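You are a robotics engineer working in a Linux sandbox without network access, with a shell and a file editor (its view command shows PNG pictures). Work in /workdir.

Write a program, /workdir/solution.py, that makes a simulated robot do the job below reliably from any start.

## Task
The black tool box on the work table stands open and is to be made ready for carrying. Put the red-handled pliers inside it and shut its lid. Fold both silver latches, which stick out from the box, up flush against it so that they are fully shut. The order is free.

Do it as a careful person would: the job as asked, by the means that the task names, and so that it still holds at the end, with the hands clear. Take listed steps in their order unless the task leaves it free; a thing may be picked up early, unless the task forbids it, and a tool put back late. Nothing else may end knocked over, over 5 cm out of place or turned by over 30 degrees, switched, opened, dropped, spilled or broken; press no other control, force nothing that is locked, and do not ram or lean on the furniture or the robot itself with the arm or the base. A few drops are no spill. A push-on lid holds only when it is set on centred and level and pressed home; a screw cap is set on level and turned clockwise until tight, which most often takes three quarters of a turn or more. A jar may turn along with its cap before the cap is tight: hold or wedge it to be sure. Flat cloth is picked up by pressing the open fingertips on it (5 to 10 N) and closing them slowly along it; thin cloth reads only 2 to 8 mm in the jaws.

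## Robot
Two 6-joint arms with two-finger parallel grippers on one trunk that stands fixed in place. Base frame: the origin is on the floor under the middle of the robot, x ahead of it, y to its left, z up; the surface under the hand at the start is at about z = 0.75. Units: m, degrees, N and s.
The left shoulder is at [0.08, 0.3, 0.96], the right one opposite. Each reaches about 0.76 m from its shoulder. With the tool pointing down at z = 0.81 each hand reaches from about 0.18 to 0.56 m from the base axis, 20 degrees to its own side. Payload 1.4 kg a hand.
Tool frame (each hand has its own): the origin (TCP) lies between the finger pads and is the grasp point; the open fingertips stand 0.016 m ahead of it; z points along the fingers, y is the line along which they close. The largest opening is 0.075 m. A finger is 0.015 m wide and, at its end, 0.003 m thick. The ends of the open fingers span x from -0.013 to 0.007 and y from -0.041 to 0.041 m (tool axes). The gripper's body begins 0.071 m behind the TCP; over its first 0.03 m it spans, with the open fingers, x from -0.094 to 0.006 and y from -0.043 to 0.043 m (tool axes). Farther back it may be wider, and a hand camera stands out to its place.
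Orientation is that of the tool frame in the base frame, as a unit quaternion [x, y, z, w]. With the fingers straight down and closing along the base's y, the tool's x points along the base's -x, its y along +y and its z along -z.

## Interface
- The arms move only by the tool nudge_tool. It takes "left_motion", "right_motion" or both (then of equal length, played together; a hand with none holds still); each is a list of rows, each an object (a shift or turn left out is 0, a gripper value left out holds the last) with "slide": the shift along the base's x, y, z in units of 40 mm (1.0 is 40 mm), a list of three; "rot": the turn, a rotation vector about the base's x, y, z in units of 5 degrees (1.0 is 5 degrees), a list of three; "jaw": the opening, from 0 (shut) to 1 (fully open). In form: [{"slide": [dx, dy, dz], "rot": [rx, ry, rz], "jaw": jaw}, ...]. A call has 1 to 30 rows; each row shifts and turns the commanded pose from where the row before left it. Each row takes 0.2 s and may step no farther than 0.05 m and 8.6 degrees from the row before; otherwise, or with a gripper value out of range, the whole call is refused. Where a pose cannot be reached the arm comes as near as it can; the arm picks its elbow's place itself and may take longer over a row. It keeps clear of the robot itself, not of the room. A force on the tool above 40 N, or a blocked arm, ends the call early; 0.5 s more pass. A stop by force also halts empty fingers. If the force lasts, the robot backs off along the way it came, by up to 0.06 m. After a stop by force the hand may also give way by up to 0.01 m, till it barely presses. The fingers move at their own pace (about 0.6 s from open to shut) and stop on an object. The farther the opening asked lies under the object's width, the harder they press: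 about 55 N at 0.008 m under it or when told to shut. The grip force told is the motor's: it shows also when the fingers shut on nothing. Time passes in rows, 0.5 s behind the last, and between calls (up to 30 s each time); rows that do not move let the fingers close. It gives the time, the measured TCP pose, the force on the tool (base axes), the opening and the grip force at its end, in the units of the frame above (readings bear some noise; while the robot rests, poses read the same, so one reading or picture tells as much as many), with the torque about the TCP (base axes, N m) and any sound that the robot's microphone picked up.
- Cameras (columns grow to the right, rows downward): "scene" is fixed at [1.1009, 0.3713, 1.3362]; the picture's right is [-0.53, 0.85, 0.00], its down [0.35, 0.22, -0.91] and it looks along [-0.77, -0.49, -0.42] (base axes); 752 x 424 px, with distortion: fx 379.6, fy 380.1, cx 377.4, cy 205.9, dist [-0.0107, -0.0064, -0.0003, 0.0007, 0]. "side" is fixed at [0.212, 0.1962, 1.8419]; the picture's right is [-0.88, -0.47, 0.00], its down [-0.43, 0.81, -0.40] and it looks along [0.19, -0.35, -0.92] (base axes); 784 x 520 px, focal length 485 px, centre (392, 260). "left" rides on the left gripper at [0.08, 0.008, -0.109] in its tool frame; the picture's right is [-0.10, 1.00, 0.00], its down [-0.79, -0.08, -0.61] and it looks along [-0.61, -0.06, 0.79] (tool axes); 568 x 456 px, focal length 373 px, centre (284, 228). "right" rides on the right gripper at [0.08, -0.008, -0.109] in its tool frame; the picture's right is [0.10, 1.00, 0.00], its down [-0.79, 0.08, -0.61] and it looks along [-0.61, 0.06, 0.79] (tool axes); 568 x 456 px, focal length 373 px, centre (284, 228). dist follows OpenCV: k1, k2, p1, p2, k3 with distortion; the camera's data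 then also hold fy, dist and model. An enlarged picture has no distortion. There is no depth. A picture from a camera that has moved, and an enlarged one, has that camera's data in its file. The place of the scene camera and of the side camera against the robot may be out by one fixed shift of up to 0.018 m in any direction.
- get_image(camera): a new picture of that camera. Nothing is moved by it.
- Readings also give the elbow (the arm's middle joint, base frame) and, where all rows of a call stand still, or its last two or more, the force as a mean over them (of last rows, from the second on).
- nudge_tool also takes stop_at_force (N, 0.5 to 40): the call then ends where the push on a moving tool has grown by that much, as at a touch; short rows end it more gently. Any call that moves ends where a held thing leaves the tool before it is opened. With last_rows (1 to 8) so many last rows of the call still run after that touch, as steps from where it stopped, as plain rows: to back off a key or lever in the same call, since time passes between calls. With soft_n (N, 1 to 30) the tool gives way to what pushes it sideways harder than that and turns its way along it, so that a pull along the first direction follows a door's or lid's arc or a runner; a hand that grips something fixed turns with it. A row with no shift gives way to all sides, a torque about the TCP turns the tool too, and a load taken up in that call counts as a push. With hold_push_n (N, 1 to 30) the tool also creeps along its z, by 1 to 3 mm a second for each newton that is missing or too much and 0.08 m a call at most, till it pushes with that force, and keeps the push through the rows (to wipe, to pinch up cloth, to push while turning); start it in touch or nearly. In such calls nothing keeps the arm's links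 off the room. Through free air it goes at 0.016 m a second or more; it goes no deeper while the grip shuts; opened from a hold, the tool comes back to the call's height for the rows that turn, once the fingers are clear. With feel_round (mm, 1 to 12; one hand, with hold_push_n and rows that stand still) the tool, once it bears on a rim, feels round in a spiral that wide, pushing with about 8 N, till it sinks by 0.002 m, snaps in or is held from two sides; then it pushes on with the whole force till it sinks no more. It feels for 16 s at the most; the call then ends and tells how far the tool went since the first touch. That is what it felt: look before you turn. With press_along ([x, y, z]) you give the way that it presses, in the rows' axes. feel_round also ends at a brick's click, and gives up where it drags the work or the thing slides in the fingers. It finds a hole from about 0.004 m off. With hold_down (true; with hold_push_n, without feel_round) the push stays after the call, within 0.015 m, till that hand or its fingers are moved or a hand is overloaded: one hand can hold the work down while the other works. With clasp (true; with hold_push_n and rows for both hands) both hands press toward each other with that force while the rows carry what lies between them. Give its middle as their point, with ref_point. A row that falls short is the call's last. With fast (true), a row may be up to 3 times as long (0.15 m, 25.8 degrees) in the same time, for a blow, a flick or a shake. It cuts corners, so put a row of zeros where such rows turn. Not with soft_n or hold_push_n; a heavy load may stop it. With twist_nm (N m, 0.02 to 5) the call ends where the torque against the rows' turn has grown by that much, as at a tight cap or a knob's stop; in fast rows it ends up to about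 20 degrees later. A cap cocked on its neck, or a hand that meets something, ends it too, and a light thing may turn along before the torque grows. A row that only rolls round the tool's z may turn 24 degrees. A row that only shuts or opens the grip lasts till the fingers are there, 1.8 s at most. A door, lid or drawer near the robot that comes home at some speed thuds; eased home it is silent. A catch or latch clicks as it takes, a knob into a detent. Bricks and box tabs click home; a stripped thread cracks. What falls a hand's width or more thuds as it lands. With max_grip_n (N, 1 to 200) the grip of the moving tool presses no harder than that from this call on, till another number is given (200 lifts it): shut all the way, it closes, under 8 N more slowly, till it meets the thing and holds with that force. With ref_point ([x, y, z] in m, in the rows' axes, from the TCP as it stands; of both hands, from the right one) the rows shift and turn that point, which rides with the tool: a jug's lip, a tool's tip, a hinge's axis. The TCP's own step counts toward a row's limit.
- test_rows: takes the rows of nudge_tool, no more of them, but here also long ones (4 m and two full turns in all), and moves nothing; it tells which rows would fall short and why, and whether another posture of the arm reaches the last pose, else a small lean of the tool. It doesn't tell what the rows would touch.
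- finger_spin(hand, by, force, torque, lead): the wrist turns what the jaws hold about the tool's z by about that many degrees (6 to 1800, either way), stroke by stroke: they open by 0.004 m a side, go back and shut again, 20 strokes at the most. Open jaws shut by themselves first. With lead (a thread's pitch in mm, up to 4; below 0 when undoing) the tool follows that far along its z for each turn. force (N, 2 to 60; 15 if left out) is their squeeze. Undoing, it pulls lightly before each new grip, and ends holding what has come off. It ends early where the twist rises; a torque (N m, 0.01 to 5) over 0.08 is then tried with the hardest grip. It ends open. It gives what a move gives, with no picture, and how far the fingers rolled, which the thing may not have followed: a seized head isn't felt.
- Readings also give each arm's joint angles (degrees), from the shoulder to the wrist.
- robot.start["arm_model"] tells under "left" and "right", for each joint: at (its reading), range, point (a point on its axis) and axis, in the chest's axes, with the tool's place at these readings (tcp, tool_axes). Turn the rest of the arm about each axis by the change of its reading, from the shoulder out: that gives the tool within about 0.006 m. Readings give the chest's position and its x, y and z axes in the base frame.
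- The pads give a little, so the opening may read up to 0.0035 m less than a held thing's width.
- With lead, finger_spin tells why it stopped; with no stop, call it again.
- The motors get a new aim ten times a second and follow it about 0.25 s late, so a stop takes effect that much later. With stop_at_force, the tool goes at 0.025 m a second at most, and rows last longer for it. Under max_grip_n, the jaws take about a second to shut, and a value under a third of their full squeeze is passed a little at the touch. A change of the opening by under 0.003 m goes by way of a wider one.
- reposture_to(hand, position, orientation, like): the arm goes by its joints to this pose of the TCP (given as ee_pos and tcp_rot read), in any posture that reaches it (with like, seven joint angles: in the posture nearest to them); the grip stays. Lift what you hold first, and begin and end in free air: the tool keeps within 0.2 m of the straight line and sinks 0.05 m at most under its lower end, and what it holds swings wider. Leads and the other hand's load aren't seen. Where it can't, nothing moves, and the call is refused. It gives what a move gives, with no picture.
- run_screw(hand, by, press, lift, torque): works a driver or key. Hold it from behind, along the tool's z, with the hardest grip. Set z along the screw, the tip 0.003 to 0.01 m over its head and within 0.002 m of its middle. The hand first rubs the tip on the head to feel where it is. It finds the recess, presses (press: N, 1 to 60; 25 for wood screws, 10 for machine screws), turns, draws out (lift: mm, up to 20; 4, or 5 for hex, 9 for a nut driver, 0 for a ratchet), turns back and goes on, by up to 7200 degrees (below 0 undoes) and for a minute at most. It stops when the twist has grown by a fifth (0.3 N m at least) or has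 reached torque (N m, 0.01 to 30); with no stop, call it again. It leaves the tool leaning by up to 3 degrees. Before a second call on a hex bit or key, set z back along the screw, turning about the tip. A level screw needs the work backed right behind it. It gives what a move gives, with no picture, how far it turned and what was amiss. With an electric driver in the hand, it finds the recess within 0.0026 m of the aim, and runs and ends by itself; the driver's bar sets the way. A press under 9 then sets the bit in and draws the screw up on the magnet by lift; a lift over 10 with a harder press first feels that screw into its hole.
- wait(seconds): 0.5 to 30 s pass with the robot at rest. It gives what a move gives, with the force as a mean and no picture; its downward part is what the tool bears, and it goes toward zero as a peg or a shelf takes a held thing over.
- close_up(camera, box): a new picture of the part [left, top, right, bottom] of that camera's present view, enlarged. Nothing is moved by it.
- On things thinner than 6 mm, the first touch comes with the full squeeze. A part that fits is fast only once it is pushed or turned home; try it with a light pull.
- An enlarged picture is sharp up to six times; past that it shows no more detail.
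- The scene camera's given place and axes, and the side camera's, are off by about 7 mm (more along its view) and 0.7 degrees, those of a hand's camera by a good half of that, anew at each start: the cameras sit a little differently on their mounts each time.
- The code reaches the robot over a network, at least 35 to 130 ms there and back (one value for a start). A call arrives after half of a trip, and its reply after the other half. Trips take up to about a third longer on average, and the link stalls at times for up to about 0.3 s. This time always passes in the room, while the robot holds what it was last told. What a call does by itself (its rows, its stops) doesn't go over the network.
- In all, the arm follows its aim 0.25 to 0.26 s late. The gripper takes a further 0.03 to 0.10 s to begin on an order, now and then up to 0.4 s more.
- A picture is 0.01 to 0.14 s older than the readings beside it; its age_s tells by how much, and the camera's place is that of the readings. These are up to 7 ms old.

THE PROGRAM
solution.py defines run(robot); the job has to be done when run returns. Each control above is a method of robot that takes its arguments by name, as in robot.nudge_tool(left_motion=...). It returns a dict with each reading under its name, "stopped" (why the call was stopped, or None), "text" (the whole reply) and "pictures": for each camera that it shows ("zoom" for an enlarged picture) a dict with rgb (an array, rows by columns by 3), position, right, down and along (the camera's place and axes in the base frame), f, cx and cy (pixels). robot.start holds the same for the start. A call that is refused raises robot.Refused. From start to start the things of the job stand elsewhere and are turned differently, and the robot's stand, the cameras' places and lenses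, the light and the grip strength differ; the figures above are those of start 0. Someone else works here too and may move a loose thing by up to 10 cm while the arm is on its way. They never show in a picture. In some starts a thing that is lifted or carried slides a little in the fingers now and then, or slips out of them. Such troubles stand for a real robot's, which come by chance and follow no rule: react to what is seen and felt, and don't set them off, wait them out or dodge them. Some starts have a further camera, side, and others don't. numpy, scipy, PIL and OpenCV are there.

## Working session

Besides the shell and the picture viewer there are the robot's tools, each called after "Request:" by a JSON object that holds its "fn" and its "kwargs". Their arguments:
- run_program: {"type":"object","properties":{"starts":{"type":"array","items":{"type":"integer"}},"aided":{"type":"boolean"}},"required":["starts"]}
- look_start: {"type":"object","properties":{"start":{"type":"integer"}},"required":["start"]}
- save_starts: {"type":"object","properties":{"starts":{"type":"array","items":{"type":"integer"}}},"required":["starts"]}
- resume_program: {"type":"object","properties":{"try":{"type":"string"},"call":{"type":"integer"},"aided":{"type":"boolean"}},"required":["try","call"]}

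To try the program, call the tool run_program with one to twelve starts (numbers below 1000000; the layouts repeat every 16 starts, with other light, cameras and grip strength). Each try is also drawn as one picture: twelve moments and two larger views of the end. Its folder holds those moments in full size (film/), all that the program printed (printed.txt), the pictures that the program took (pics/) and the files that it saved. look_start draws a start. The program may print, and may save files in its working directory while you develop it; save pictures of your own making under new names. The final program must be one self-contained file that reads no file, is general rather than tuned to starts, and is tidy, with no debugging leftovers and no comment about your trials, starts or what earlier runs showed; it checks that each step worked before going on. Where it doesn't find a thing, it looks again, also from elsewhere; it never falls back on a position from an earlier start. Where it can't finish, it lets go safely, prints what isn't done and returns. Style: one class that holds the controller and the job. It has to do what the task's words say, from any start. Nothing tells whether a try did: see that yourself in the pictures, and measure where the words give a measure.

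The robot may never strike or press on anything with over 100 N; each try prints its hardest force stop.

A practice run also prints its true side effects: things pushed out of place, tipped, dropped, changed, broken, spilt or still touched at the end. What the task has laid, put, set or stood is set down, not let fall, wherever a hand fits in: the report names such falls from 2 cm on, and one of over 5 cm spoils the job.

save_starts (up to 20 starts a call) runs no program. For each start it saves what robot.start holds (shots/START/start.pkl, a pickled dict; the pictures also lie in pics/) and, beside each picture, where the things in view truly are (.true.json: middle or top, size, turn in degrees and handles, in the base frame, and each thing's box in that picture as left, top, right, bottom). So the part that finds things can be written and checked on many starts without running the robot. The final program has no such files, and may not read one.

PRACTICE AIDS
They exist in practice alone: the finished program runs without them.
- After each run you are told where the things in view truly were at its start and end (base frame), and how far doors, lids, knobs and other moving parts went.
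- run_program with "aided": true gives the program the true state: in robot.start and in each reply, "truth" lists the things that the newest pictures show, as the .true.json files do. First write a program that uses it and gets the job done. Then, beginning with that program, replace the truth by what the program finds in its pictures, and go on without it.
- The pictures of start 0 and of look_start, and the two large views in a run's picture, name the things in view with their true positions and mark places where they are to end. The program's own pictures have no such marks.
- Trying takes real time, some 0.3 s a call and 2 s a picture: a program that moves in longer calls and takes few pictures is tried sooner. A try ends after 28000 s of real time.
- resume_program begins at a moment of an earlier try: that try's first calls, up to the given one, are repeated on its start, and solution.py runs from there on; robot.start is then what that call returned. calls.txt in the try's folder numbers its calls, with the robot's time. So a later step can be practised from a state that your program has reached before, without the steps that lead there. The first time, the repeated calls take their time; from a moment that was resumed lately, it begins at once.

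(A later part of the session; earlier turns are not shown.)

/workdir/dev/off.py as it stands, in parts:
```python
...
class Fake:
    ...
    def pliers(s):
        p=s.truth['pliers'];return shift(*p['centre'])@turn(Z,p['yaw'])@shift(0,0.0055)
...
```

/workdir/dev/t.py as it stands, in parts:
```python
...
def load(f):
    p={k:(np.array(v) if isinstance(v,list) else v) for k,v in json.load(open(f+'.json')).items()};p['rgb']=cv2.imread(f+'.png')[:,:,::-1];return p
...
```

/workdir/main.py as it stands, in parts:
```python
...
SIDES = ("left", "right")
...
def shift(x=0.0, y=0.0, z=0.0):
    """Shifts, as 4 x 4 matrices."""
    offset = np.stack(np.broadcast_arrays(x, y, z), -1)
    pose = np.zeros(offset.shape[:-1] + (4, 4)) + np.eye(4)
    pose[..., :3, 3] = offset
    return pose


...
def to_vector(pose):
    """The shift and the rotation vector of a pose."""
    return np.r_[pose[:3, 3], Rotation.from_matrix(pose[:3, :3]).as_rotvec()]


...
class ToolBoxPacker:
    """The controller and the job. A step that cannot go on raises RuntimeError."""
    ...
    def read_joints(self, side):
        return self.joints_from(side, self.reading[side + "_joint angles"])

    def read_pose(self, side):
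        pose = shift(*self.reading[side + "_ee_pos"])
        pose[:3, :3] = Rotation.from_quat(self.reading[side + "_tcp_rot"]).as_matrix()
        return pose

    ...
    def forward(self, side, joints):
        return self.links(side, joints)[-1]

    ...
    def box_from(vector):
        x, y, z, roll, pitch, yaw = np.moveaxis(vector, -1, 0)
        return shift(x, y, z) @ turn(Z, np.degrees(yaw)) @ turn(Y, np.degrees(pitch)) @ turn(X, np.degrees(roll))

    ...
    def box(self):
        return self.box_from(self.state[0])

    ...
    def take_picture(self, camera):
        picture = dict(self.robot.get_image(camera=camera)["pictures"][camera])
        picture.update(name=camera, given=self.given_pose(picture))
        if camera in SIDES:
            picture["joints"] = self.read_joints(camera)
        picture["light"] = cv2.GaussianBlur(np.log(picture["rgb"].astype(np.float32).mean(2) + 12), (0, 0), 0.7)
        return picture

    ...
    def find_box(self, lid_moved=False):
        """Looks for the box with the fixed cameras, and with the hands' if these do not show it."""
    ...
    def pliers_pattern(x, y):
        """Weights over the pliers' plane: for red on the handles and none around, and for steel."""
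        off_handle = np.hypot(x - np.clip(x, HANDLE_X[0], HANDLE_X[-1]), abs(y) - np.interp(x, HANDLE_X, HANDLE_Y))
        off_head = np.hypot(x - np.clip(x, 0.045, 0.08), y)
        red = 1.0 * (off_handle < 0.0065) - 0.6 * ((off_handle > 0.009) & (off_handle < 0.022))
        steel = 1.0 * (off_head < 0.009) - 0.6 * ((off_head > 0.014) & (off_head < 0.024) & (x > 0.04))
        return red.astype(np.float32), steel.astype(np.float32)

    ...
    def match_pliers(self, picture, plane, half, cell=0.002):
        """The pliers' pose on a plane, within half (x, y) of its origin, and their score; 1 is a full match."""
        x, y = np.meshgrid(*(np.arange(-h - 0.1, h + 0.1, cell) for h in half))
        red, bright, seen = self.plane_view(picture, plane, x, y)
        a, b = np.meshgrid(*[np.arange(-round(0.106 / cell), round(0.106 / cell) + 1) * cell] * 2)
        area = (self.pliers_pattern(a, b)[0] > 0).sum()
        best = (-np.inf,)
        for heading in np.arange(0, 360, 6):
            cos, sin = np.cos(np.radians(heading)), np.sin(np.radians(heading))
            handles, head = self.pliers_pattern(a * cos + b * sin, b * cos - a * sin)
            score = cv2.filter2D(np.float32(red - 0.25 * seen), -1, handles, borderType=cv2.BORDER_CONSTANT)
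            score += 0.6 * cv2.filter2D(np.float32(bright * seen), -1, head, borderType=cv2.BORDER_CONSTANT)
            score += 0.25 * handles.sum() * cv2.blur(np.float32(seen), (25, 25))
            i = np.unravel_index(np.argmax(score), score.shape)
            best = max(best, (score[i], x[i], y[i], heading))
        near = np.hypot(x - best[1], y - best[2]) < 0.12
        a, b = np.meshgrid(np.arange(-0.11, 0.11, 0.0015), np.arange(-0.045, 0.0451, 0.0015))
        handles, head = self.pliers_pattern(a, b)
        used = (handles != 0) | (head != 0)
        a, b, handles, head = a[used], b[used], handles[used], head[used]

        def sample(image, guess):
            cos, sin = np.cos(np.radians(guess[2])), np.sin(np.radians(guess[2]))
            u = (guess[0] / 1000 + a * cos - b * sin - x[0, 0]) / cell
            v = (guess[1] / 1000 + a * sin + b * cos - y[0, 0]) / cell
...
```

```bash
cd /workdir; sed -n 450,605p main.py; cat dev/off.py dev/t_box.py
```

```text
            outward = joints[..., 0].mean(1) * (1 if side == "left" else -1)
            merit = np.minimum(room, 14) / 14 - np.ravel(cost)
            order = np.flatnonzero((room > 4) & smooth & (outward < np.radians(55)))
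            order = order[np.argsort(-merit[order])]
            for first in range(0, len(order), 400):
                batch = order[first:first + 400]
                if options and merit[batch[0]] + 1.5 <= max(options)[0]:
                    break
                gaps = np.full(len(batch), np.inf)
                for k in reversed(range(count)):
                    alive = gaps > least
                    gap = self.clearance(side, joints[batch[alive], k], jaws[k], self.solids(stages[k]), touches[k], load)
                    gaps[alive] = np.minimum(gaps[alive], gap)
                total = merit[batch] + 1.5 * np.minimum(gaps, 0.02) / 0.02
                options += [(total[i], side, batch[i]) for i in np.flatnonzero(gaps > least)]
        return max(options, default=None)

    # ------------------------------------------------------------------ pictures

    @staticmethod
    def given_pose(picture):
        pose = shift(*picture["position"])
        axes = np.transpose([picture["right"], picture["down"], picture["along"]])
        pose[:3, :3] = Rotation.from_matrix(axes).as_matrix()
        return pose

    def take_picture(self, camera):
        picture = dict(self.robot.get_image(camera=camera)["pictures"][camera])
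        picture.update(name=camera, given=self.given_pose(picture))
        if camera in SIDES:
            picture["joints"] = self.read_joints(camera)
        picture["light"] = cv2.GaussianBlur(np.log(picture["rgb"].astype(np.float32).mean(2) + 12), (0, 0), 0.7)
        return picture

    def camera_pose(self, picture, state=None):
        """The camera's true pose."""
        state, name = self.state if state is None else state, picture["name"]
        pose = picture["given"] @ to_pose(state[self.ROWS[name]])
        if name in SIDES:
            joints = picture["joints"]
            pose = self.forward(name, joints + state[self.ROWS[name + " arm"]]) @ inv(self.forward(name, joints)) @ pose
        return pose

    @staticmethod
    def project(picture, points):
        """The pixels (column, row) of points in the camera's frame, and which of them lie in the picture."""
        depth = np.maximum(points[..., Z], 1e-3)
        x, y = np.clip(points[..., X] / depth, -1.6, 1.6), np.clip(points[..., Y] / depth, -1.6, 1.6)
        if "dist" in picture:
            k1, k2, p1, p2, k3 = picture["dist"]
            r = x * x + y * y
            gain = 1 + r * (k1 + r * (k2 + r * k3))
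            x, y = x * gain + 2 * p1 * x * y + p2 * (r + 2 * x * x), y * gain + p1 * (r + 2 * y * y) + 2 * p2 * x * y
        u, v = picture["f"] * x + picture["cx"] - 0.5, picture.get("fy", picture["f"]) * y + picture["cy"] - 0.5
        height, width = picture["rgb"].shape[:2]
        return np.stack([u, v], -1), (depth > 0.03) & (u > 3) & (u < width - 4) & (v > 3) & (v < height - 4)

    @staticmethod
    def unblocked(points, eye, solids=((), (), ()), balls=None):
        """Which points (n, 3) can be seen from the eye, past the solids and the balls."""
        free = np.ones(len(points), bool)
        for frame, half, name in zip(*solids):
            if name == "table":
                continue
            start = (points - frame[:3, 3]) @ frame[:3, :3]
            way = (eye - frame[:3, 3]) @ frame[:3, :3] - start + 1e-12
            a, b = (0.0003 - half - start) / way, (half - 0.0003 - start) / way
            enter, leave = np.minimum(a, b).max(1), np.maximum(a, b).min(1)
            free &= (leave < np.maximum(enter, 0.004 / norm(way, axis=1))) | (enter > 1)
        if balls is not None:
            centres, radii = balls[0] - eye, balls[1] + 0.004
            far = norm(centres, axis=1) > radii + 0.02
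            centres, radii = centres[far], radii[far]
            distance = norm(points - eye, axis=1)[:, None]
            along = np.clip((points - eye) @ centres.T / distance, 0, distance)
            nearest = (centres**2).sum(1) - 2 * along * ((points - eye) @ centres.T / distance) + along**2
            free &= (nearest > radii**2).all(1)
        return free

    def robot_balls(self):
        centres, radii = zip(*(self.arm_balls(side) for side in SIDES))
        return np.vstack(centres), np.concatenate(radii)

    def viewpoint(self, side, points, groups, near=None):
        """A tool pose from which the hand's camera sees most of the points, from many of their groups.

        It is sought around the joint angles near, else all over the space in front of the arm.
        """
        if near is None:
            inward = -1 if side == "left" else 1
            joints = np.radians(self.rng.uniform((-45, -25, 45, 20, -35, -70), (45, 45, 125, 85, 35, 70), (1500, 6)))
            joints[:, 0] += np.radians(15) * inward
            effort = 0.03 * norm(joints - self.joints(side), axis=1)
        else:
            joints = near + np.radians(self.rng.normal(size=(1500, 6)) * self.rng.uniform(3, 25, (1500, 1)))
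            effort = 0.35 * norm(joints - near, axis=1)
        lens, mount = self.lenses[side], self.lens_mounts[side]
        cameras = self.forward(side, joints) @ mount
        fingers = FINGER_BALLS + (0, self.jaw[side] / 2, 0, 0)
        hand = np.vstack([fingers, fingers * (1, -1, 1, 1), HAND_BALLS])
        hand = place(inv(mount), hand[:, :3]), hand[:, 3]
        local = place(inv(cameras), points)
        framed = self.project(lens, local * (1.1, 1.1, 1))[1] & (norm(local, axis=-1) < 0.65)
        promise = framed.mean(1) * (self.joint_room(side, joints) > 6)
        order = np.argsort(effort - promise)[:400]
        order = order[promise[order] > 0]
        order = order[self.clearance(side, joints[order], OPEN, self.solids(floor=CLUTTER), load=self.load[side]) > 0.04]
        solids, merits = self.solids(), []
        for i in order[:120]:
            seen = framed[i] & self.unblocked(points, cameras[i, :3, 3], solids)
            seen &= self.unblocked(local[i], np.zeros(3), balls=hand)
            merits.append(np.sqrt(np.bincount(groups, seen)).sum())
        if not merits or max(merits) == 0:
            raise RuntimeError(f"{side} hand: no place to look from")
        return self.forward(side, joints[order[np.argmax(np.array(merits) / max(merits) - effort[order[:120]])]])

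    # ------------------------------------------------------------------ finding the box

    @staticmethod
    def edge_maps(picture, reach):
        """For each of 12 directions, how surely a straight edge runs that way within reach pixels."""
        if ("edges", reach) not in picture:
            down, right = np.gradient(cv2.GaussianBlur(picture["light"], (0, 0), 0.8))
            maps = []
            for angle in np.arange(12) * np.pi / 12:
                cos, sin = np.cos(angle), np.sin(angle)
                a, b = np.meshgrid(np.arange(-7, 8), np.arange(-7, 8))
                line = np.exp(-((a * cos + b * sin) / 6) ** 2 - ((b * cos - a * sin) / 0.8) ** 2).astype(np.float32)
                across = abs(cv2.filter2D(np.float32(down * cos - right * sin), -1, line / line.sum()))
                along = cv2.filter2D(np.float32(abs(right * cos + down * sin)), -1, line / line.sum())
                edge = np.clip(across / 0.02, 0, 1) * np.clip(1.5 - 3 * along / (across + 1e-4), 0, 1)
                edge = cv2.dilate(edge, np.ones((reach, reach), np.uint8))
                maps.append(cv2.GaussianBlur(edge, (0, 0), 0.4 * reach + 0.4))
            picture["edges", reach] = np.array(maps)
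        return picture["edges", reach]

    def edge_support(self, picture, views, points, steps, reach):
        """How well edges of the picture follow the model's, for poses of the box in the camera's frame."""
        maps = self.edge_maps(picture, reach)
        pixels, framed = self.project(picture, place(views, points))
        way = self.project(picture, place(views, points + steps))[0] - pixels
        direction = np.rint(np.arctan2(way[..., 1], way[..., 0]) * 12 / np.pi).astype(int) % 12
        u, v = np.moveaxis(np.rint(pixels * framed[..., None]).astype(int), -1, 0)
        weight = np.minimum(norm(way, axis=-1), 8) * framed
        return ((maps[direction, v, u] - 0.3) * weight).sum(-1)

    def edges_in_sight(self, picture, view, angles):
        """Which edge points the camera should see, with the box at that pose in its frame."""
        camera, points = self.camera_pose(picture), self.edges(angles)[0]
        solids = self.solids(angles, camera @ view)
        framed = self.project(picture, place(view, points))[1]
        return framed & self.unblocked(place(camera @ view, points), camera[:3, 3], solids, self.robot_balls())

    def fit_box(self, picture, view, radii):
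        """Fits the box's pose in the camera's frame and its parts' angles to the nearest edges."""
        angles, across, along = self.angles.copy(), None, np.arange(-4.0, 5.0)
import sys,pickle,json,time,numpy as np,cv2
sys.path.insert(0,'/workdir')
import main as M
from main import *
np.set_printoptions(suppress=True,precision=3,linewidth=170)
class Fake:
    Refused=KeyError
    def __init__(s,i,side=True):
        s.start=pickle.load(open(f'/workdir/shots/{i}/start.pkl','rb'))
        s.truth={(x['name'] if 'top' not in x else 'floor'):x for c in('side','scene','right') for x in json.load(open(f'/workdir/shots/{i}/pics/000_{c}.true.json'))['things']}
        if not side: del s.start['pictures']['side']
    def get_image(s,camera): return {'pictures':{camera:s.start['pictures'][camera]}}
    def box(s):
        f=s.truth['floor'];return np.r_[f['top'],0.032,0.007,np.radians(f['yaw']+90)]
    def pliers(s):
        p=s.truth['pliers'];return shift(*p['centre'])@turn(Z,p['yaw'])@shift(0,0.0055)
def draw(j,pic,view,angles,g=0.6):
    im=(255*(pic['rgb'][:,:,::-1]/255.)**g).astype(np.uint8).copy()
    seen=j.edges_in_sight(pic,view,angles)
    for u in j.project(pic,place(view,j.edges(angles)[0][seen]))[0]: cv2.circle(im,(int(u[0]*8),int(u[1]*8)),8,(0,255,0),-1,cv2.LINE_AA,3)
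    return im
from off import *
import glob
ids=sorted(int(f.split('/')[-1]) for f in glob.glob('/workdir/shots/*'))
ids=ids[int(sys.argv[1])::int(sys.argv[2])]
for i in ids:
    out=f'{i:3d}'
    for cam in('scene','side'):
        r=Fake(i);j=ToolBoxPacker(r);t=time.time();pic=j.take_picture(cam)
        fits=[j.fit_box(pic,v,(6,5,4,3,2,2)) for v in j.guesses_anywhere(pic)]
        def err(f):
            d=to_vector(inv(j.box_from(r.box()))@j.camera_pose(pic)@f['view']);return norm(d[:3])*1000,np.degrees(norm(d[3:]))
        f=max(fits,key=lambda f:f['support']);e=err(f)
        bad=[g['fitted'].sum()/g['expected'].sum() for g in fits if err(g)[0]>50 or err(g)[1]>6]
        out+=f" | {cam} err {e[0]:4.0f} {e[1]:4.1f} q {f['fitted'].sum()/f['expected'].sum():.2f} n {f['expected'].sum():5.0f} lid {f['angles'][1]:.0f} badq {max(bad,default=0):.2f} t {time.time()-t:.1f}"
    print(out,flush=True)
```

View /workdir/start0/pics/000_side.png

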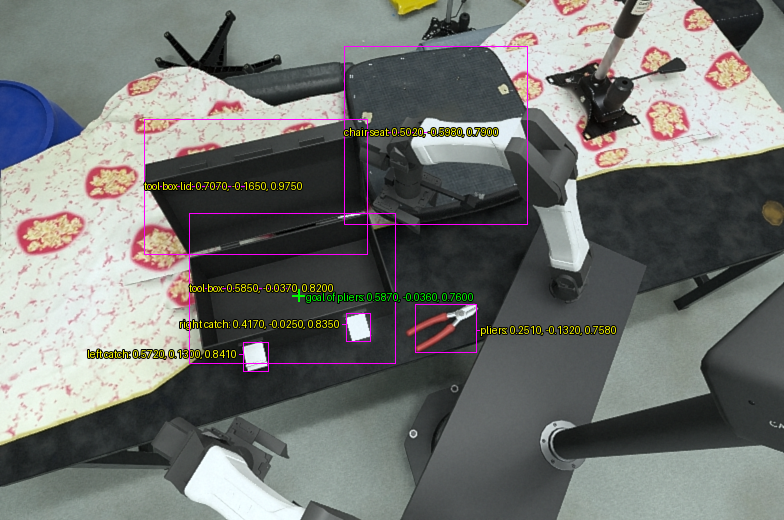

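View /workdir/runs/004_start1/film.png

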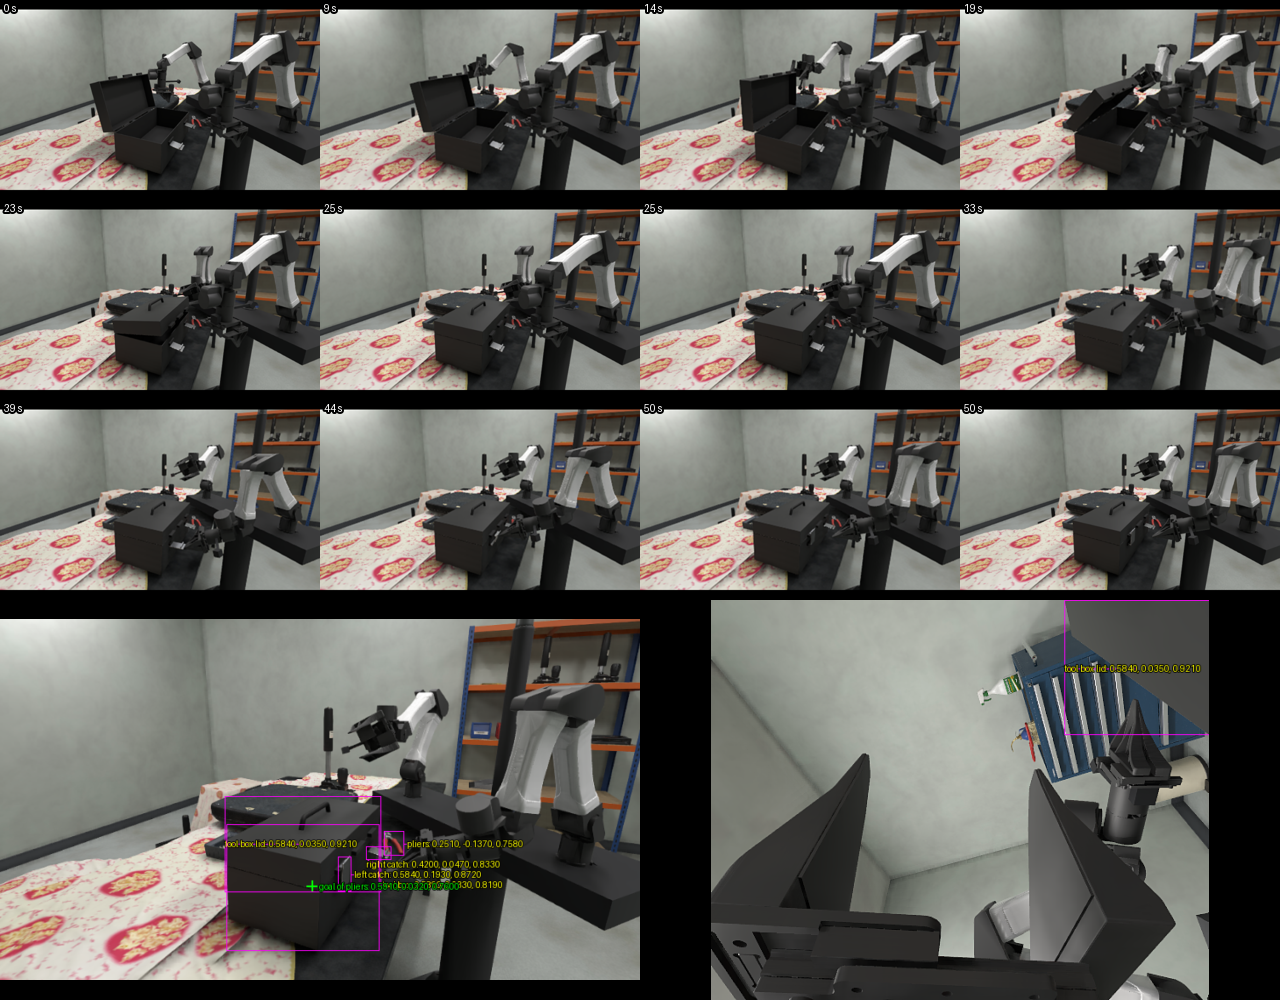

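```bash
cd /workdir; cat dev/e3.py; cat gm.py; cat shots/1/pics/000_side.true.json | head -c 2500
```

```text
def run(robot):
    c=Ctl(robot); B=boxT(robot.start['truth'])@pose(rv([0,np.radians(0.4),0]),[0,0,0])
    K={s:Kin(c.model,s) for s in c.arm}
    dq={'left':np.radians([-1.2,0.9,-2.6,3.,-0.1,5.1])*K['left'].sign,'right':np.radians([0.9,-1.4,1.1,-0.9,1.2,3.4])*K['right'].sign}
    def rd(s,T):
        q,room=K[s].ik(B@T)
        if room<3: print('   room',room,np.degrees(q))
        return K[s].fk(q-dq[s])
    def tr():
        t={x['name']:x for x in c.r['truth'] if 'top' not in x}
        print('      ',[(n,t[n].get('now',t[n]['centre'])) for n in('tool box lid','left catch','right catch','tool box') if n in t])
    def lid(th,d,n,y):
        t=np.radians(th);D=np.array([-np.cos(t),0,np.sin(t)]);N=np.array([np.sin(t),0,np.cos(t)])
        z=np.array([0,1.,0]);x=-D
        return pose(np.stack([x,np.cross(z,x),z],1),np.array([0.108,y,0.1195])+d*D+n*N)
    c.go('right',pose(toolR(0,0,0),(0.38,-0.32,0.98)))
    c.goq('right',pose(toolR(20,45,0),(0.42,-0.35,1.08)))
    c.goq('right',rd('right',lid(105,0.18,0.028,-0.26))); c.pic('right')
    c.go('right',rd('right',lid(105,0.18,0.028,-0.197)),step=0.015); c.pic('right');c.pic('side');tr()
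    for th in range(100,9,-10):
        c.go('right',[rd('right',lid(t,0.18,0.028,-0.197)) for t in(th+2.5,th)],rstep=3); print(th);tr()
    c.pic('right');c.pic('scene')
    c.go('right',[rd('right',lid(t,0.18,0.028,-0.197)) for t in(8,6,5)],rstep=3);tr()
    c.go('right',rd('right',lid(5,0.18,0.028,-0.25)),step=0.005);tr();c.pic('right');c.pic('scene')
    c.go('right',rd('right',lid(15,0.18,0.128,-0.28)))
    # latch
    def tip(X,Z,Y=0.11):
        R=toolR(10,72,90); return pose(R,np.array([X,Y,Z])-R@[-0.004,0,0.016])
    c.go('left',pose(toolR(0,0,0),(0.38,0.32,0.98)),jaw=0)
    c.goq('left',rd('left',tip(-0.2,0.16)));c.pic('left')
    c.go('left',rd('left',tip(-0.19,0.05)));c.pic('left')
    c.go('left',rd('left',tip(-0.14,0.05)),step=0.01);c.pic('left');tr()
    for X,Z in[(-.14,.065),(-.14,.08),(-.142,.095),(-.142,.11),(-.14,.12),(-.135,.125),(-.13,.127),(-.125,.128),(-.12,.128),(-.115,.128),(-.11,.128),(-.105,.128)]:
        c.go('left',rd('left',tip(X,Z)),step=0.005);print(X,Z);tr()
        if Z in(.095,.12) or X==-.12:c.pic('left')
    c.go('left',rd('left',tip(-.19,.128)),step=0.02);tr();c.pic('left')
    c.zoom('scene',(B@[-0.11,0.11,0.11,1])[:3],0.15);c.zoom('side',(B@[-0.11,0.11,0.11,1])[:3],0.15)
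    c.save()
import sys,cv2,numpy as np
# gm.py out gamma cols files...
out,g,cols=sys.argv[1],float(sys.argv[2]),int(sys.argv[3])
ims=[cv2.imread(f) for f in sys.argv[4:]]
H=max(i.shape[0] for i in ims);W=max(i.shape[1] for i in ims)
o=[]
for f,i in zip(sys.argv[4:],ims):
    c=np.zeros((H,W,3),np.uint8); c[:i.shape[0],:i.shape[1]]=(255*(i/255.)**g).astype(np.uint8)
    cv2.putText(c,f.split('/')[-1][:-4],(4,16),0,0.5,(0,255,255),1); o.append(c)
while len(o)%cols: o.append(o[0]*0)
cv2.imwrite(out,np.vstack([np.hstack(o[k:k+cols]) for k in range(0,len(o),cols)]),[cv2.IMWRITE_JPEG_QUALITY,90])
{"time_s": 0.0, "things": [{"name": "pliers", "centre": [0.251, -0.137, 0.758], "size": [0.173, 0.04, 0.016], "yaw": -113.0, "tilt": 1, "foot_top_z": [0.748, 0.767], "handles": [[0.274, -0.103, 0.757]], "box": [462, 155, 494, 234]}, {"name": "tool box", "top": [0.587, 0.034, 0.76], "size": [0.38, 0.188], "yaw": -135.0}, {"name": "tool box lid", "centre": [0.707, -0.095, 0.975], "handles": [[0.701, -0.093, 1.09]], "moves": "turns", "axis": [0.7, 0.71, 0.03], "pivot": [0.66, -0.044, 0.879], "now": 105.0, "shut_open": [0.0, 105.0], "box": [167, 148, 342, 445]}, {"name": "left catch", "centre": [0.572, 0.201, 0.841], "handles": [[0.554, 0.22, 0.835]], "moves": "turns", "axis": [-0.7, -0.71, -0.03], "pivot": [0.586, 0.186, 0.855], "now": 100.0, "shut_open": [0.0, 100.0], "box": [420, 414, 453, 446]}, {"name": "right catch", "centre": [0.417, 0.045, 0.835], "handles": [[0.398, 0.064, 0.828]], "moves": "turns", "axis": [-0.7, -0.71, -0.03], "pivot": [0.431, 0.031, 0.848], "now": 100.0, "shut_open": [0.0, 100.0], "box": [449, 289, 479, 318]}, {"name": "screw", "centre": [0.502, -0.256, 0.821], "size": [0.011, 0.011, 0.026], "yaw": -135.0, "tilt": 0, "foot_top_z": [0.808, 0.834], "box": [332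, 187, 338, 193]}, {"name": "chair seat", "centre": [0.502, -0.527, 0.79], "size": [0.473, 0.519, 0.08], "yaw": -135.0, "tilt": 0, "foot_top_z": [0.75, 0.83], "box": [120, 0, 410, 213]}, {"name": "screw", "centre": [0.678, -0.227, 0.769], "size": [0.011, 0.011, 0.026], "yaw": 156.0, "tilt": 69, "foot_top_z": [0.759, 0.78]}, {"name": "screw", "centre": [0.684, -0.224, 0.766], "size": [0.011, 0.011, 0.026], "yaw": -90.0, "tilt": 83, "foot_top_z": [0.759, 0.774]}, {"name": "screw", "centre": [0.696, -0.232, 0.771], "size": [0.011, 0.011, 0.026], "yaw": -19.0, "tilt": 110, "foot_top_z": [0.759, 0.782]}, {"name": "screw", "centre": [0.705, -0.241, 0.77], "size": [0.011, 0.011, 0.026], "yaw": -131.0, "tilt": 107, "foot_top_z": [0.76, 0.781]}, {"name": "tool box", "centre": [0.585, 0.033, 0.82], "size": [0.4, 0.223, 0.127], "yaw": -135.0, "tilt": 2, "foot_top_z": [0.75, 0.89], "box": [275, 217, 460, 481]}, {"name": "washer", "centre": [0.703, -0.216, 0.763], "size": [0.018, 0.018, 0.002], "yaw": -75.0, "tilt": 0, "foot_top_z": [0.762, 0.763]}, {"name": "screw", "centre": [0.708, -0.216, 0.767], "size": [0.011, 0.011, 0.026], "yaw": 75.0, "tilt": 79, "foot_top_z": [0.758, 0.777]}, {"name": "screw", "centre": [0.714, -0.235, 0.771], "size": [0.011, 0.011, 0.026], "yaw": -158.0, "tilt": 1
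```

```bash
cd /workdir; export OMP_NUM_THREADS=1 OPENBLAS_NUM_THREADS=1
python - <<'E'
import re
s=open('main.py').read()
s=s.replace("        area = (self.pliers_pattern(a, b)[0] > 0).sum()\n","")
s=s.replace("        near = np.hypot(x - best[1], y - best[2]) < 0.12\n","")
s=s.replace("angles, across, along = self.angles.copy(), None, np.arange(-4.0, 5.0)","angles, along = self.angles.copy(), np.arange(-4.0, 5.0)")
open('main.py','w').write(s)
E
cat > dev/t_pl.py <<'E'
from off import *
import glob
ids=sorted(int(f.split('/')[-1]) for f in glob.glob('/workdir/shots/*'))
ids=ids[int(sys.argv[1])::int(sys.argv[2])]
for i in ids:
    r=Fake(i);j=ToolBoxPacker(r);t=time.time()
    for s in SIDES:
        assert norm(to_vector(inv(j.read_pose(s))@j.forward(s,j.read_joints(s))))<0.006,to_vector(inv(j.read_pose(s))@j.forward(s,j.read_joints(s)))
    j.find_box()
    d=to_vector(inv(j.box_from(r.box()))@j.box)
    out=f'{i:3d} box {np.round(d[:3]*1000)} {np.round(np.degrees(d[3:]),1)} t {time.time()-t:.1f}'
    for cam in('side','scene','right'):
        t=time.time();pic=j.take_picture(cam)
        pose,score,shown=j.match_pliers(pic,shift(0.45,0,j.table+0.012),(0.3,0.55))
        d=to_vector(inv(r.pliers())@pose)
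        out+=f" | {cam} err {d[0]*1000:4.0f} {d[1]*1000:4.0f} {np.degrees(d[5]):4.0f} s {score:.2f} sh {shown:.2f} t {time.time()-t:.1f}"
    print(out,flush=True)
E
cd dev; (python t_pl.py 0 2 > /tmp/a.txt 2>&1 &) ; python t_pl.py 1 2 > /tmp/b.txt 2>&1; sleep 8; cat /tmp/a.txt /tmp/b.txt | sort -n
```

```text
  0 box [-9. -3.  1.] [ 0.1 -0.5 -0.1] t 4.8 | side err   -2   -9    0 s 0.85 sh 1.00 t 1.7 | scene err   -0  -14   -4 s 0.60 sh 0.85 t 1.8 | right err  -64  348  -51 s 0.17 sh 1.00 t 1.8
  1 box [-7. -2.  6.] [-0.2 -0.4 -0. ] t 4.9 | side err   -3   -6   -1 s 0.88 sh 1.00 t 1.8 | scene err   13   -8   -3 s 0.63 sh 0.98 t 1.9 | right err  214  387   84 s 0.00 sh 0.98 t 1.7
  2 box [ 7. -2. 11.] [-0.1 -0.6  0.2] t 5.9 | side err    1    7    0 s 0.89 sh 1.00 t 1.7 | scene err -370  253  -24 s 0.43 sh 0.82 t 1.9 | right err   -9   33    0 s 0.82 sh 0.70 t 1.6
  3 box [ 4.  2. 10.] [ 0.1 -0.5  0.3] t 5.3 | side err   -6    4    1 s 0.85 sh 1.00 t 1.7 | scene err -494  -78 -114 s 0.36 sh 0.95 t 1.6 | right err  -11    3   -2 s 0.74 sh 0.64 t 1.8
  4 box [  1. -11.   9.] [ 0.1 -1.4  0. ] t 4.8 | side err    6   10   -0 s 0.85 sh 1.00 t 1.6 | scene err    7    8    4 s 0.39 sh 0.98 t 1.7 | right err  -16   60    1 s 0.38 sh 0.59 t 1.7
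  5 box [-1.  3.  7.] [-0.1 -0.5  0.2] t 5.0 | side err   -4    6   -0 s 0.70 sh 1.00 t 1.8 | scene err   -2    7   -0 s 0.78 sh 1.00 t 2.4 | right err  244 -255  -36 s 0.00 sh 0.94 t 1.9
  6 box [3. 1. 9.] [ 0.1 -0.5  0.1] t 5.1 | side err   -1    2    0 s 0.88 sh 0.37 t 1.9 | scene err   -2    1   -0 s 0.82 sh 1.00 t 1.9 | right err   -5   16   -6 s 0.83 sh 0.95 t 2.0
  7 box [2. 8. 3.] [ 0.5 -0.8  0.4] t 5.3 | side err  -10    2    0 s 0.83 sh 1.00 t 1.7 | scene err  -65   -1 -177 s 0.51 sh 0.78 t 1.8 | right err -358  299  -35 s 0.21 sh 0.09 t 1.6
  8 box [-1. -7.  4.] [-0.  -0.8  0.7] t 6.3 | side err    5   -0    1 s 0.86 sh 1.00 t 1.9 | scene err   12   -0   -2 s 0.00 sh 0.00 t 1.7 | right err   16   -0    6 s 0.81 sh 0.99 t 1.6
  9 box [ 7. -6.  4.] [ 0.1 -0.8  0.1] t 6.4 | side err    6    7    0 s 0.87 sh 1.00 t 1.7 | scene err    5    7    0 s 0.83 sh 1.00 t 1.6 | right err    1   -1    0 s 0.89 sh 1.00 t 1.7
 10 box [ 3. -5.  3.] [ 0.4 -0.8  0.6] t 4.9 | side err    6    1    1 s 0.87 sh 1.00 t 1.5 | scene err -165  472 -151 s 0.35 sh 0.85 t 1.5 | right err   72  229  109 s 0.00 sh 0.66 t 1.6
 11 box [-7. -0.  1.] [ 0.8 -1.2  0.2] t 6.7 | side err  -10    6   -0 s 0.79 sh 0.97 t 2.4 | scene err  524 -309 -130 s 0.30 sh 1.00 t 1.7 | right err  472  124   36 s 0.98 sh 0.35 t 2.3
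 12 box [ 4. -6.  0.] [-0.4 -1.1  0.2] t 5.4 | side err   -7   -2    0 s 0.85 sh 0.42 t 2.1 | scene err   -7   -2   -1 s 0.62 sh 1.00 t 1.9 | right err   -8   20   -0 s 0.81 sh 0.98 t 1.9
 13 box [2. 5. 4.] [ 0.1 -1.1  0.4] t 7.0 | side err   -4    6    1 s 0.88 sh 1.00 t 2.6 | scene err    9    4   -2 s 0.59 sh 0.54 t 2.4 | right err  106  451  104 s 0.00 sh 0.77 t 2.3
 14 box [-9.  2.  8.] [ 0.2 -0.5 -0.3] t 9.8 | side err   -8   14   -1 s 0.79 sh 1.00 t 2.8 | scene err  -22   23   10 s 0.47 sh 0.72 t 2.7 | right err  302  -24  170 s 0.16 sh 0.97 t 1.7
 15 box [-5.  1. 10.] [-0.3 -0.7  0.1] t 8.3 | side err   -6    1   -0 s 0.79 sh 1.00 t 1.8 | scene err  105  511  148 s 0.46 sh 0.50 t 1.7 | right err  267  125   99 s 0.00 sh 0.72 t 2.2
 16 box [ 7. -3.  6.] [ 0.1 -0.6  0.5] t 7.1 | side err    3    6   -0 s 0.88 sh 1.00 t 2.9 | scene err    6    9    0 s 0.71 sh 0.98 t 2.8 | right err  -47  369  -81 s 0.23 sh 0.92 t 2.7
 17 box [ 1. -6.  9.] [-0.2 -0.7  0.1] t 7.8 | side err    4    0   -0 s 0.87 sh 1.00 t 2.3 | scene err -285  451 -173 s 0.26 sh 1.00 t 2.4 | right err  214  368   84 s 0.00 sh 0.99 t 2.4
 18 box [-12.  -4.   5.] [ 0.  -0.5  0.5] t 6.5 | side err    3  -10    0 s 0.89 sh 1.00 t 2.5 | scene err -413  276 -159 s 0.35 sh 0.51 t 3.8 | right err   -2   33    1 s 0.81 sh 0.73 t 3.3
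 19 box [-2. 15.  9.] [ 0.3 -1.3  0.4] t 6.5 | side err  -13   -7    0 s 0.80 sh 1.00 t 2.7 | scene err -522  -16   96 s 0.66 sh 0.49 t 4.0 | right err   -9    7   -1 s 0.74 sh 0.65 t 2.0
 20 box [-3. -7.  4.] [-0.  -0.6  0.1] t 9.9 | side err    5    4    0 s 0.88 sh 1.00 t 1.8 | scene err -486  -17   22 s 0.46 sh 0.45 t 2.0 | right err  -11   60   -1 s 0.39 sh 0.54 t 1.8
 21 box [ -6. -11.   8.] [-0.3  0.3  0.1] t 9.3 | side err  -16    3   -0 s 0.86 sh 1.00 t 2.0 | scene err  -31    4    3 s 0.70 sh 0.79 t 1.7 | right err  173 -116  -20 s 0.00 sh 0.62 t 2.4
 22 box [ 8. 14.  8.] [ 0.1 -0.6 -0.2] t 5.0 | side err  625 -588  -63 s 0.35 sh 0.98 t 1.8 | scene err   10   -9   -2 s 0.57 sh 1.00 t 1.6 | right err   -7   17   -6 s 0.85 sh 0.96 t 1.7
 23 box [ -5. -11.   5.] [ 0.1 -0.4 -0.1] t 5.2 | side err   10   -1   -1 s 0.87 sh 1.00 t 1.7 | scene err -439  366   28 s 0.29 sh 1.00 t 2.7 | right err -167  389  128 s 0.00 sh 0.89 t 2.2
 24 box [-5. 11.  5.] [ 0.6 -1.   0.6] t 5.6 | side err  -13    2    0 s 0.87 sh 1.00 t 1.8 | scene err  -14    5    1 s 0.79 sh 1.00 t 1.9 | right err   18   -7    6 s 0.85 sh 0.98 t 1.9
 25 box [ -8. -10.   8.] [-0.3 -0.4  0.3] t 5.4 | side err    6   -6    0 s 0.82 sh 1.00 t 1.7 | scene err -432  143  177 s 0.65 sh 0.46 t 1.8 | right err    9   -5    1 s 0.88 sh 1.00 t 1.9
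 26 box [-4.  5.  9.] [ 0.1 -0.8  0.5] t 5.9 | side err   -7   -1    0 s 0.84 sh 1.00 t 1.7 | scene err -126  502   29 s 0.35 sh 0.84 t 1.7 | right err  307  282   74 s 0.00 sh 0.99 t 2.0
 27 box [ 5. 13.  4.] [ 0.5 -0.9  0.3] t 5.4 | side err   11    6   -0 s 0.87 sh 0.98 t 1.8 | scene err  544   41  104 s 0.45 sh 0.60 t 1.7 | right err  275 -428  -32 s 0.00 sh 0.98 t 1.9
 28 box [8. 1. 6.] [-0.2 -0.9  0.3] t 4.7 | side err   -3   -6    0 s 0.79 sh 0.73 t 1.7 | scene err   -1   -6   -1 s 0.74 sh 1.00 t 1.8 | right err  -11   23   -0 s 0.80 sh 0.98 t 1.8
 29 box [ 1. 14. 14.] [ 0.3 -0.8  0.1] t 6.1 | side err  -15    3    0 s 0.88 sh 1.00 t 2.0 | scene err  -30    4    1 s 0.55 sh 0.80 t 1.8 | right err  106  419  100 s 0.00 sh 0.98 t 1.8
 30 box [ 7. -1. 10.] [ 0.3 -0.7  0.1] t 4.7 | side err   -0   -2   -1 s 0.83 sh 1.00 t 1.6 | scene err  569   15  -88 s 0.52 sh 0.53 t 1.6 | right err  299  -20  170 s 0.18 sh 1.00 t 2.1
 31 box [2. 3. 5.] [ 0.2 -0.8  0.3] t 6.3 | side err   -1    5   -0 s 0.86 sh 1.00 t 3.1 | scene err  110  515  151 s 0.32 sh 1.00 t 2.1 | right err  178  195   80 s -0.00 sh 0.58 t 2.0
 32 box [-6.  6.  9.] [ 0.  -1.   0.5] t 6.4 | side err   -9   -1    0 s 0.83 sh 1.00 t 2.5 | scene err   -9   -2    0 s 0.67 sh 1.00 t 2.4 | right err  -38  362  -80 s 0.23 sh 0.93 t 4.6
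 33 box [ 3. -5.  8.] [-0.2 -1.2  0.2] t 6.2 | side err    5    4    0 s 0.89 sh 1.00 t 2.5 | scene err    6    1   -0 s 0.43 sh 0.62 t 2.3 | right err  221  392   89 s 0.00 sh 0.67 t 2.9
 34 box [-7. -3. -0.] [-0.1 -0.4  0.2] t 9.0 | side err    2   -6    0 s 0.87 sh 1.00 t 1.8 | scene err   -0   -5    0 s 0.80 sh 1.00 t 3.0 | right err  -14   30    1 s 0.82 sh 0.63 t 5.2
 35 box [ 8. -9.  4.] [-0.2 -1.2  0.7] t 5.5 | side err   -2   16    0 s 0.78 sh 1.00 t 2.6 | scene err -503 -194   23 s 0.47 sh 0.59 t 2.3 | right err  -10    2   -3 s 0.76 sh 0.63 t 2.7
 36 box [0. 4. 3.] [ 0.  -0.5  0.3] t 9.5 | side err   -7    1    0 s 0.88 sh 1.00 t 1.7 | scene err   -3    2    6 s 0.29 sh 0.92 t 2.7 | right err  -11   58    8 s 0.35 sh 0.55 t 2.5
 37 box [ 4.  4. 10.] [ 0.1 -0.3  0.6] t 9.6 | side err    3   -1    0 s 0.84 sh 1.00 t 1.9 | scene err  -10    2    6 s 0.51 sh 0.91 t 2.2 | right err  175 -125  -13 s 0.00 sh 0.70 t 2.4
 38 box [14. 13.  8.] [ 0.1 -1.1 -0.1] t 5.8 | side err    5  -15   -0 s 0.78 sh 0.76 t 3.6 | scene err    4  -12   -1 s 0.75 sh 0.99 t 3.4 | right err   -7   18   -7 s 0.86 sh 0.97 t 2.0
 39 box [14. -3. 10.] [-0.  -1.2  0.7] t 6.5 | side err   -5   19    0 s 0.88 sh 1.00 t 2.1 | scene err -603  -56   13 s 0.37 sh 0.66 t 2.1 | right err -529  193   -3 s 0.52 sh 0.21 t 2.2
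 40 box [ -1. -14.   6.] [-0.4 -1.1 -0. ] t 6.4 | side err   11   -7   -0 s 0.85 sh 0.93 t 1.8 | scene err    7   -4    1 s 0.80 sh 1.00 t 1.8 | right err   16  -14    6 s 0.86 sh 0.94 t 2.0
 41 box [ 7. -3. 10.] [-0.1 -0.6 -0.2] t 5.6 | side err    2    6   -0 s 0.88 sh 1.00 t 2.1 | scene err -394  230 -157 s 0.36 sh 1.00 t 2.0 | right err    5   -5    1 s 0.87 sh 1.00 t 2.0
 42 box [ -4. -15.  13.] [-0.3 -0.1  0. ] t 6.0 | side err    8  -12    0 s 0.85 sh 1.00 t 2.4 | scene err -148  389  -49 s 0.37 sh 1.00 t 1.8 | right err   85  210  114 s 0.00 sh 0.74 t 1.8
 43 box [-9.  0.  2.] [-0.1 -0.2 -0.1] t 6.3 | side err   -9   10   -1 s 0.85 sh 0.99 t 1.9 | scene err   -7   10   -1 s 0.77 sh 0.96 t 1.9 | right err  259 -148   -8 s 0.00 sh 0.57 t 2.0
 44 box [ 3. -0. -0.] [ 0.1 -0.6 -0.2] t 4.9 | side err   -3    2    0 s 0.87 sh 1.00 t 1.8 | scene err   -3    2    2 s 0.72 sh 1.00 t 1.7 | right err   -4    9   -0 s 0.78 sh 0.99 t 1.7
 45 box [10.  8. 10.] [-0.  -0.8  0.1] t 6.7 | side err   -8   13    0 s 0.84 sh 1.00 t 1.7 | scene err   -8   11    0 s 0.71 sh 1.00 t 2.4 | right err  109  405  100 s 0.00 sh 0.98 t 1.7
 46 box [-5.  0.  3.] [ 0.3 -0.6  0.1] t 5.3 | side err   -6    8   -1 s 0.81 sh 1.00 t 1.8 | scene err  -10    6    0 s 0.50 sh 1.00 t 1.7 | right err  309  -26  169 s 0.20 sh 1.00 t 1.6
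 47 box [ 5. 15.  5.] [ 0.2 -1.   0.4] t 5.1 | side err   -3   17    0 s 0.84 sh 1.00 t 2.0 | scene err   -6   17   -4 s 0.42 sh 1.00 t 1.8 | right err  174  194   76 s -0.00 sh 0.60 t 1.6
 48 box [11.  3. 10.] [-0.1 -0.5  0.5] t 4.9 | side err   -3   17   -0 s 0.86 sh 1.00 t 1.7 | scene err    6   14    0 s 0.65 sh 1.00 t 1.6 | right err  -41  363  -79 s 0.24 sh 0.93 t 1.7
 49 box [4. 1. 6.] [-0.1 -0.6 -0.2] t 4.9 | side err   -1    4   -1 s 0.89 sh 1.00 t 2.2 | scene err  -18   -5  -13 s 0.62 sh 0.50 t 1.7 | right err  208  371   85 s 0.00 sh 0.98 t 1.9
 50 box [ -3. -10.   5.] [-0.  -0.9  0.1] t 4.6 | side err    8   -3   -0 s 0.87 sh 1.00 t 1.8 | scene err   28  -36    8 s 0.53 sh 0.53 t 3.5 | right err  -11   32    1 s 0.86 sh 0.64 t 1.8
 51 box [  5. -14.   8.] [-0.4 -0.8  0.6] t 4.9 | side err    7   17    0 s 0.88 sh 1.00 t 2.6 | scene err -512   -2  102 s 0.31 sh 0.75 t 2.9 | right err  -25    7   -1 s 0.62 sh 0.79 t 2.2
 52 box [  0. -10.   8.] [-0.2 -0.9  0.1] t 7.9 | side err    7    9    0 s 0.89 sh 1.00 t 4.6 | scene err  -41   -3 -168 s 0.38 sh 0.76 t 3.8 | right err  -12   60   -3 s 0.41 sh 0.54 t 3.2
 53 box [ 6. -7.  6.] [-0.3 -0.9 -0.1] t 10.1 | side err   -9   -4   -1 s 0.84 sh 1.00 t 3.5 | scene err  -24   -0    5 s 0.61 sh 0.79 t 3.2 | right err  179 -127  -13 s 0.00 sh 0.71 t 2.1
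 54 box [0. 2. 3.] [ 0.  -0.4  0.2] t 6.1 | side err   -2    0    0 s 0.90 sh 0.56 t 2.4 | scene err   -1    1   -6 s 0.22 sh 1.00 t 3.0 | right err   -0    4   -6 s 0.88 sh 0.96 t 2.0
 55 box [-7.  5. 10.] [ 0.3 -0.5  0.1] t 5.9 | side err   -5   -7   -0 s 0.87 sh 1.00 t 2.5 | scene err   13   -5    3 s 0.64 sh 0.92 t 3.3 | right err -243  125  153 s 0.00 sh 0.69 t 2.9
 56 box [-5.  9.  6.] [ 0.1 -1.1 -0.2] t 9.0 | side err  -13   -1    1 s 0.83 sh 1.00 t 1.9 | scene err -131  234  -29 s 0.00 sh 0.00 t 1.9 | right err   15   -9    6 s 0.68 sh 0.95 t 2.1
 57 box [-4.  6. 10.] [ 0.2 -0.6  0.6] t 8.5 | side err   -8    0    1 s 0.87 sh 1.00 t 1.9 | scene err  491   44 -169 s 0.32 sh 0.62 t 2.4 | right err    8   -4    1 s 0.86 sh 1.00 t 3.4
 58 box [ 6.  3. 11.] [-0.1 -0.5  0.1] t 10.3 | side err   -1    7    0 s 0.91 sh 1.00 t 5.6 | scene err -158  410  -49 s 0.36 sh 1.00 t 2.8 | right err  302  274   75 s 0.00 sh 0.97 t 1.7
 60 box [-8.  2.  5.] [-0.1 -1.2 -0. ] t 9.1 | side err   -1   11   -0 s 0.75 sh 0.72 t 3.1 | scene err   -9   14   -2 s 0.37 sh 1.00 t 2.0 | right err  -12   22   -1 s 0.79 sh 0.99 t 1.9
```

```bash
cd /workdir; python gm.py v/a.jpg 0.6 2 shots/9/pics/000_right.png shots/3/pics/000_right.png shots/8/pics/000_right.png shots/6/pics/000_right.png; python gm.py v/b.jpg 0.6 2 shots/9/pics/000_side.png shots/3/pics/000_side.png shots/7/pics/000_side.png shots/14/pics/000_side.png; python - <<'E'
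import pickle
s=pickle.load(open('/workdir/shots/0/start.pkl','rb'))
print(s['arm_model']['right']['range'],s['arm_model']['left']['range'])
import json
for i in range(16):
    t={(x['name'] if 'top' not in x else 'floor'):x for c in('side','scene','right') for x in json.load(open(f'/workdir/shots/{i}/pics/000_{c}.true.json'))['things']}
    print(i,t['floor']['top'],t['floor']['yaw'],t['pliers']['centre'],t['pliers']['yaw'],t['chair seat']['centre'],t['chair seat']['yaw'])
E
```

```text
[[-148.0, 173.0], [-88.0, 118.0], [0.0, 0.0], [2.0, 175.0], [-88.0, 88.0], [2.0, 178.0], [-118.0, 118.0]] [[-148.0, 173.0], [-88.0, 118.0], [0.0, 0.0], [2.0, 175.0], [-88.0, 88.0], [2.0, 178.0], [-118.0, 118.0]]
0 [0.587, -0.036, 0.76] -135.0 [0.251, -0.132, 0.758] -123.0 [0.502, -0.598, 0.79] -135.0
1 [0.587, 0.034, 0.76] -135.0 [0.251, -0.137, 0.758] -113.0 [0.502, -0.527, 0.79] -135.0
2 [0.622, 0.07, 0.76] -135.0 [0.334, -0.149, 0.758] -129.0 [0.538, -0.492, 0.79] -135.0
3 [0.587, -0.036, 0.76] -135.0 [0.309, -0.246, 0.758] -173.0 [0.502, -0.598, 0.79] -135.0
4 [0.658, 0.034, 0.76] -135.0 [0.287, -0.126, 0.758] -174.0 [0.573, -0.527, 0.79] -135.0
5 [0.622, 0.07, 0.76] -135.0 [0.298, -0.154, 0.758] 14.0 [0.538, -0.492, 0.79] -135.0Traceback (most recent call last):
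  File "<stdin>", line 7, in <module>
KeyError: 'chair seat'
```

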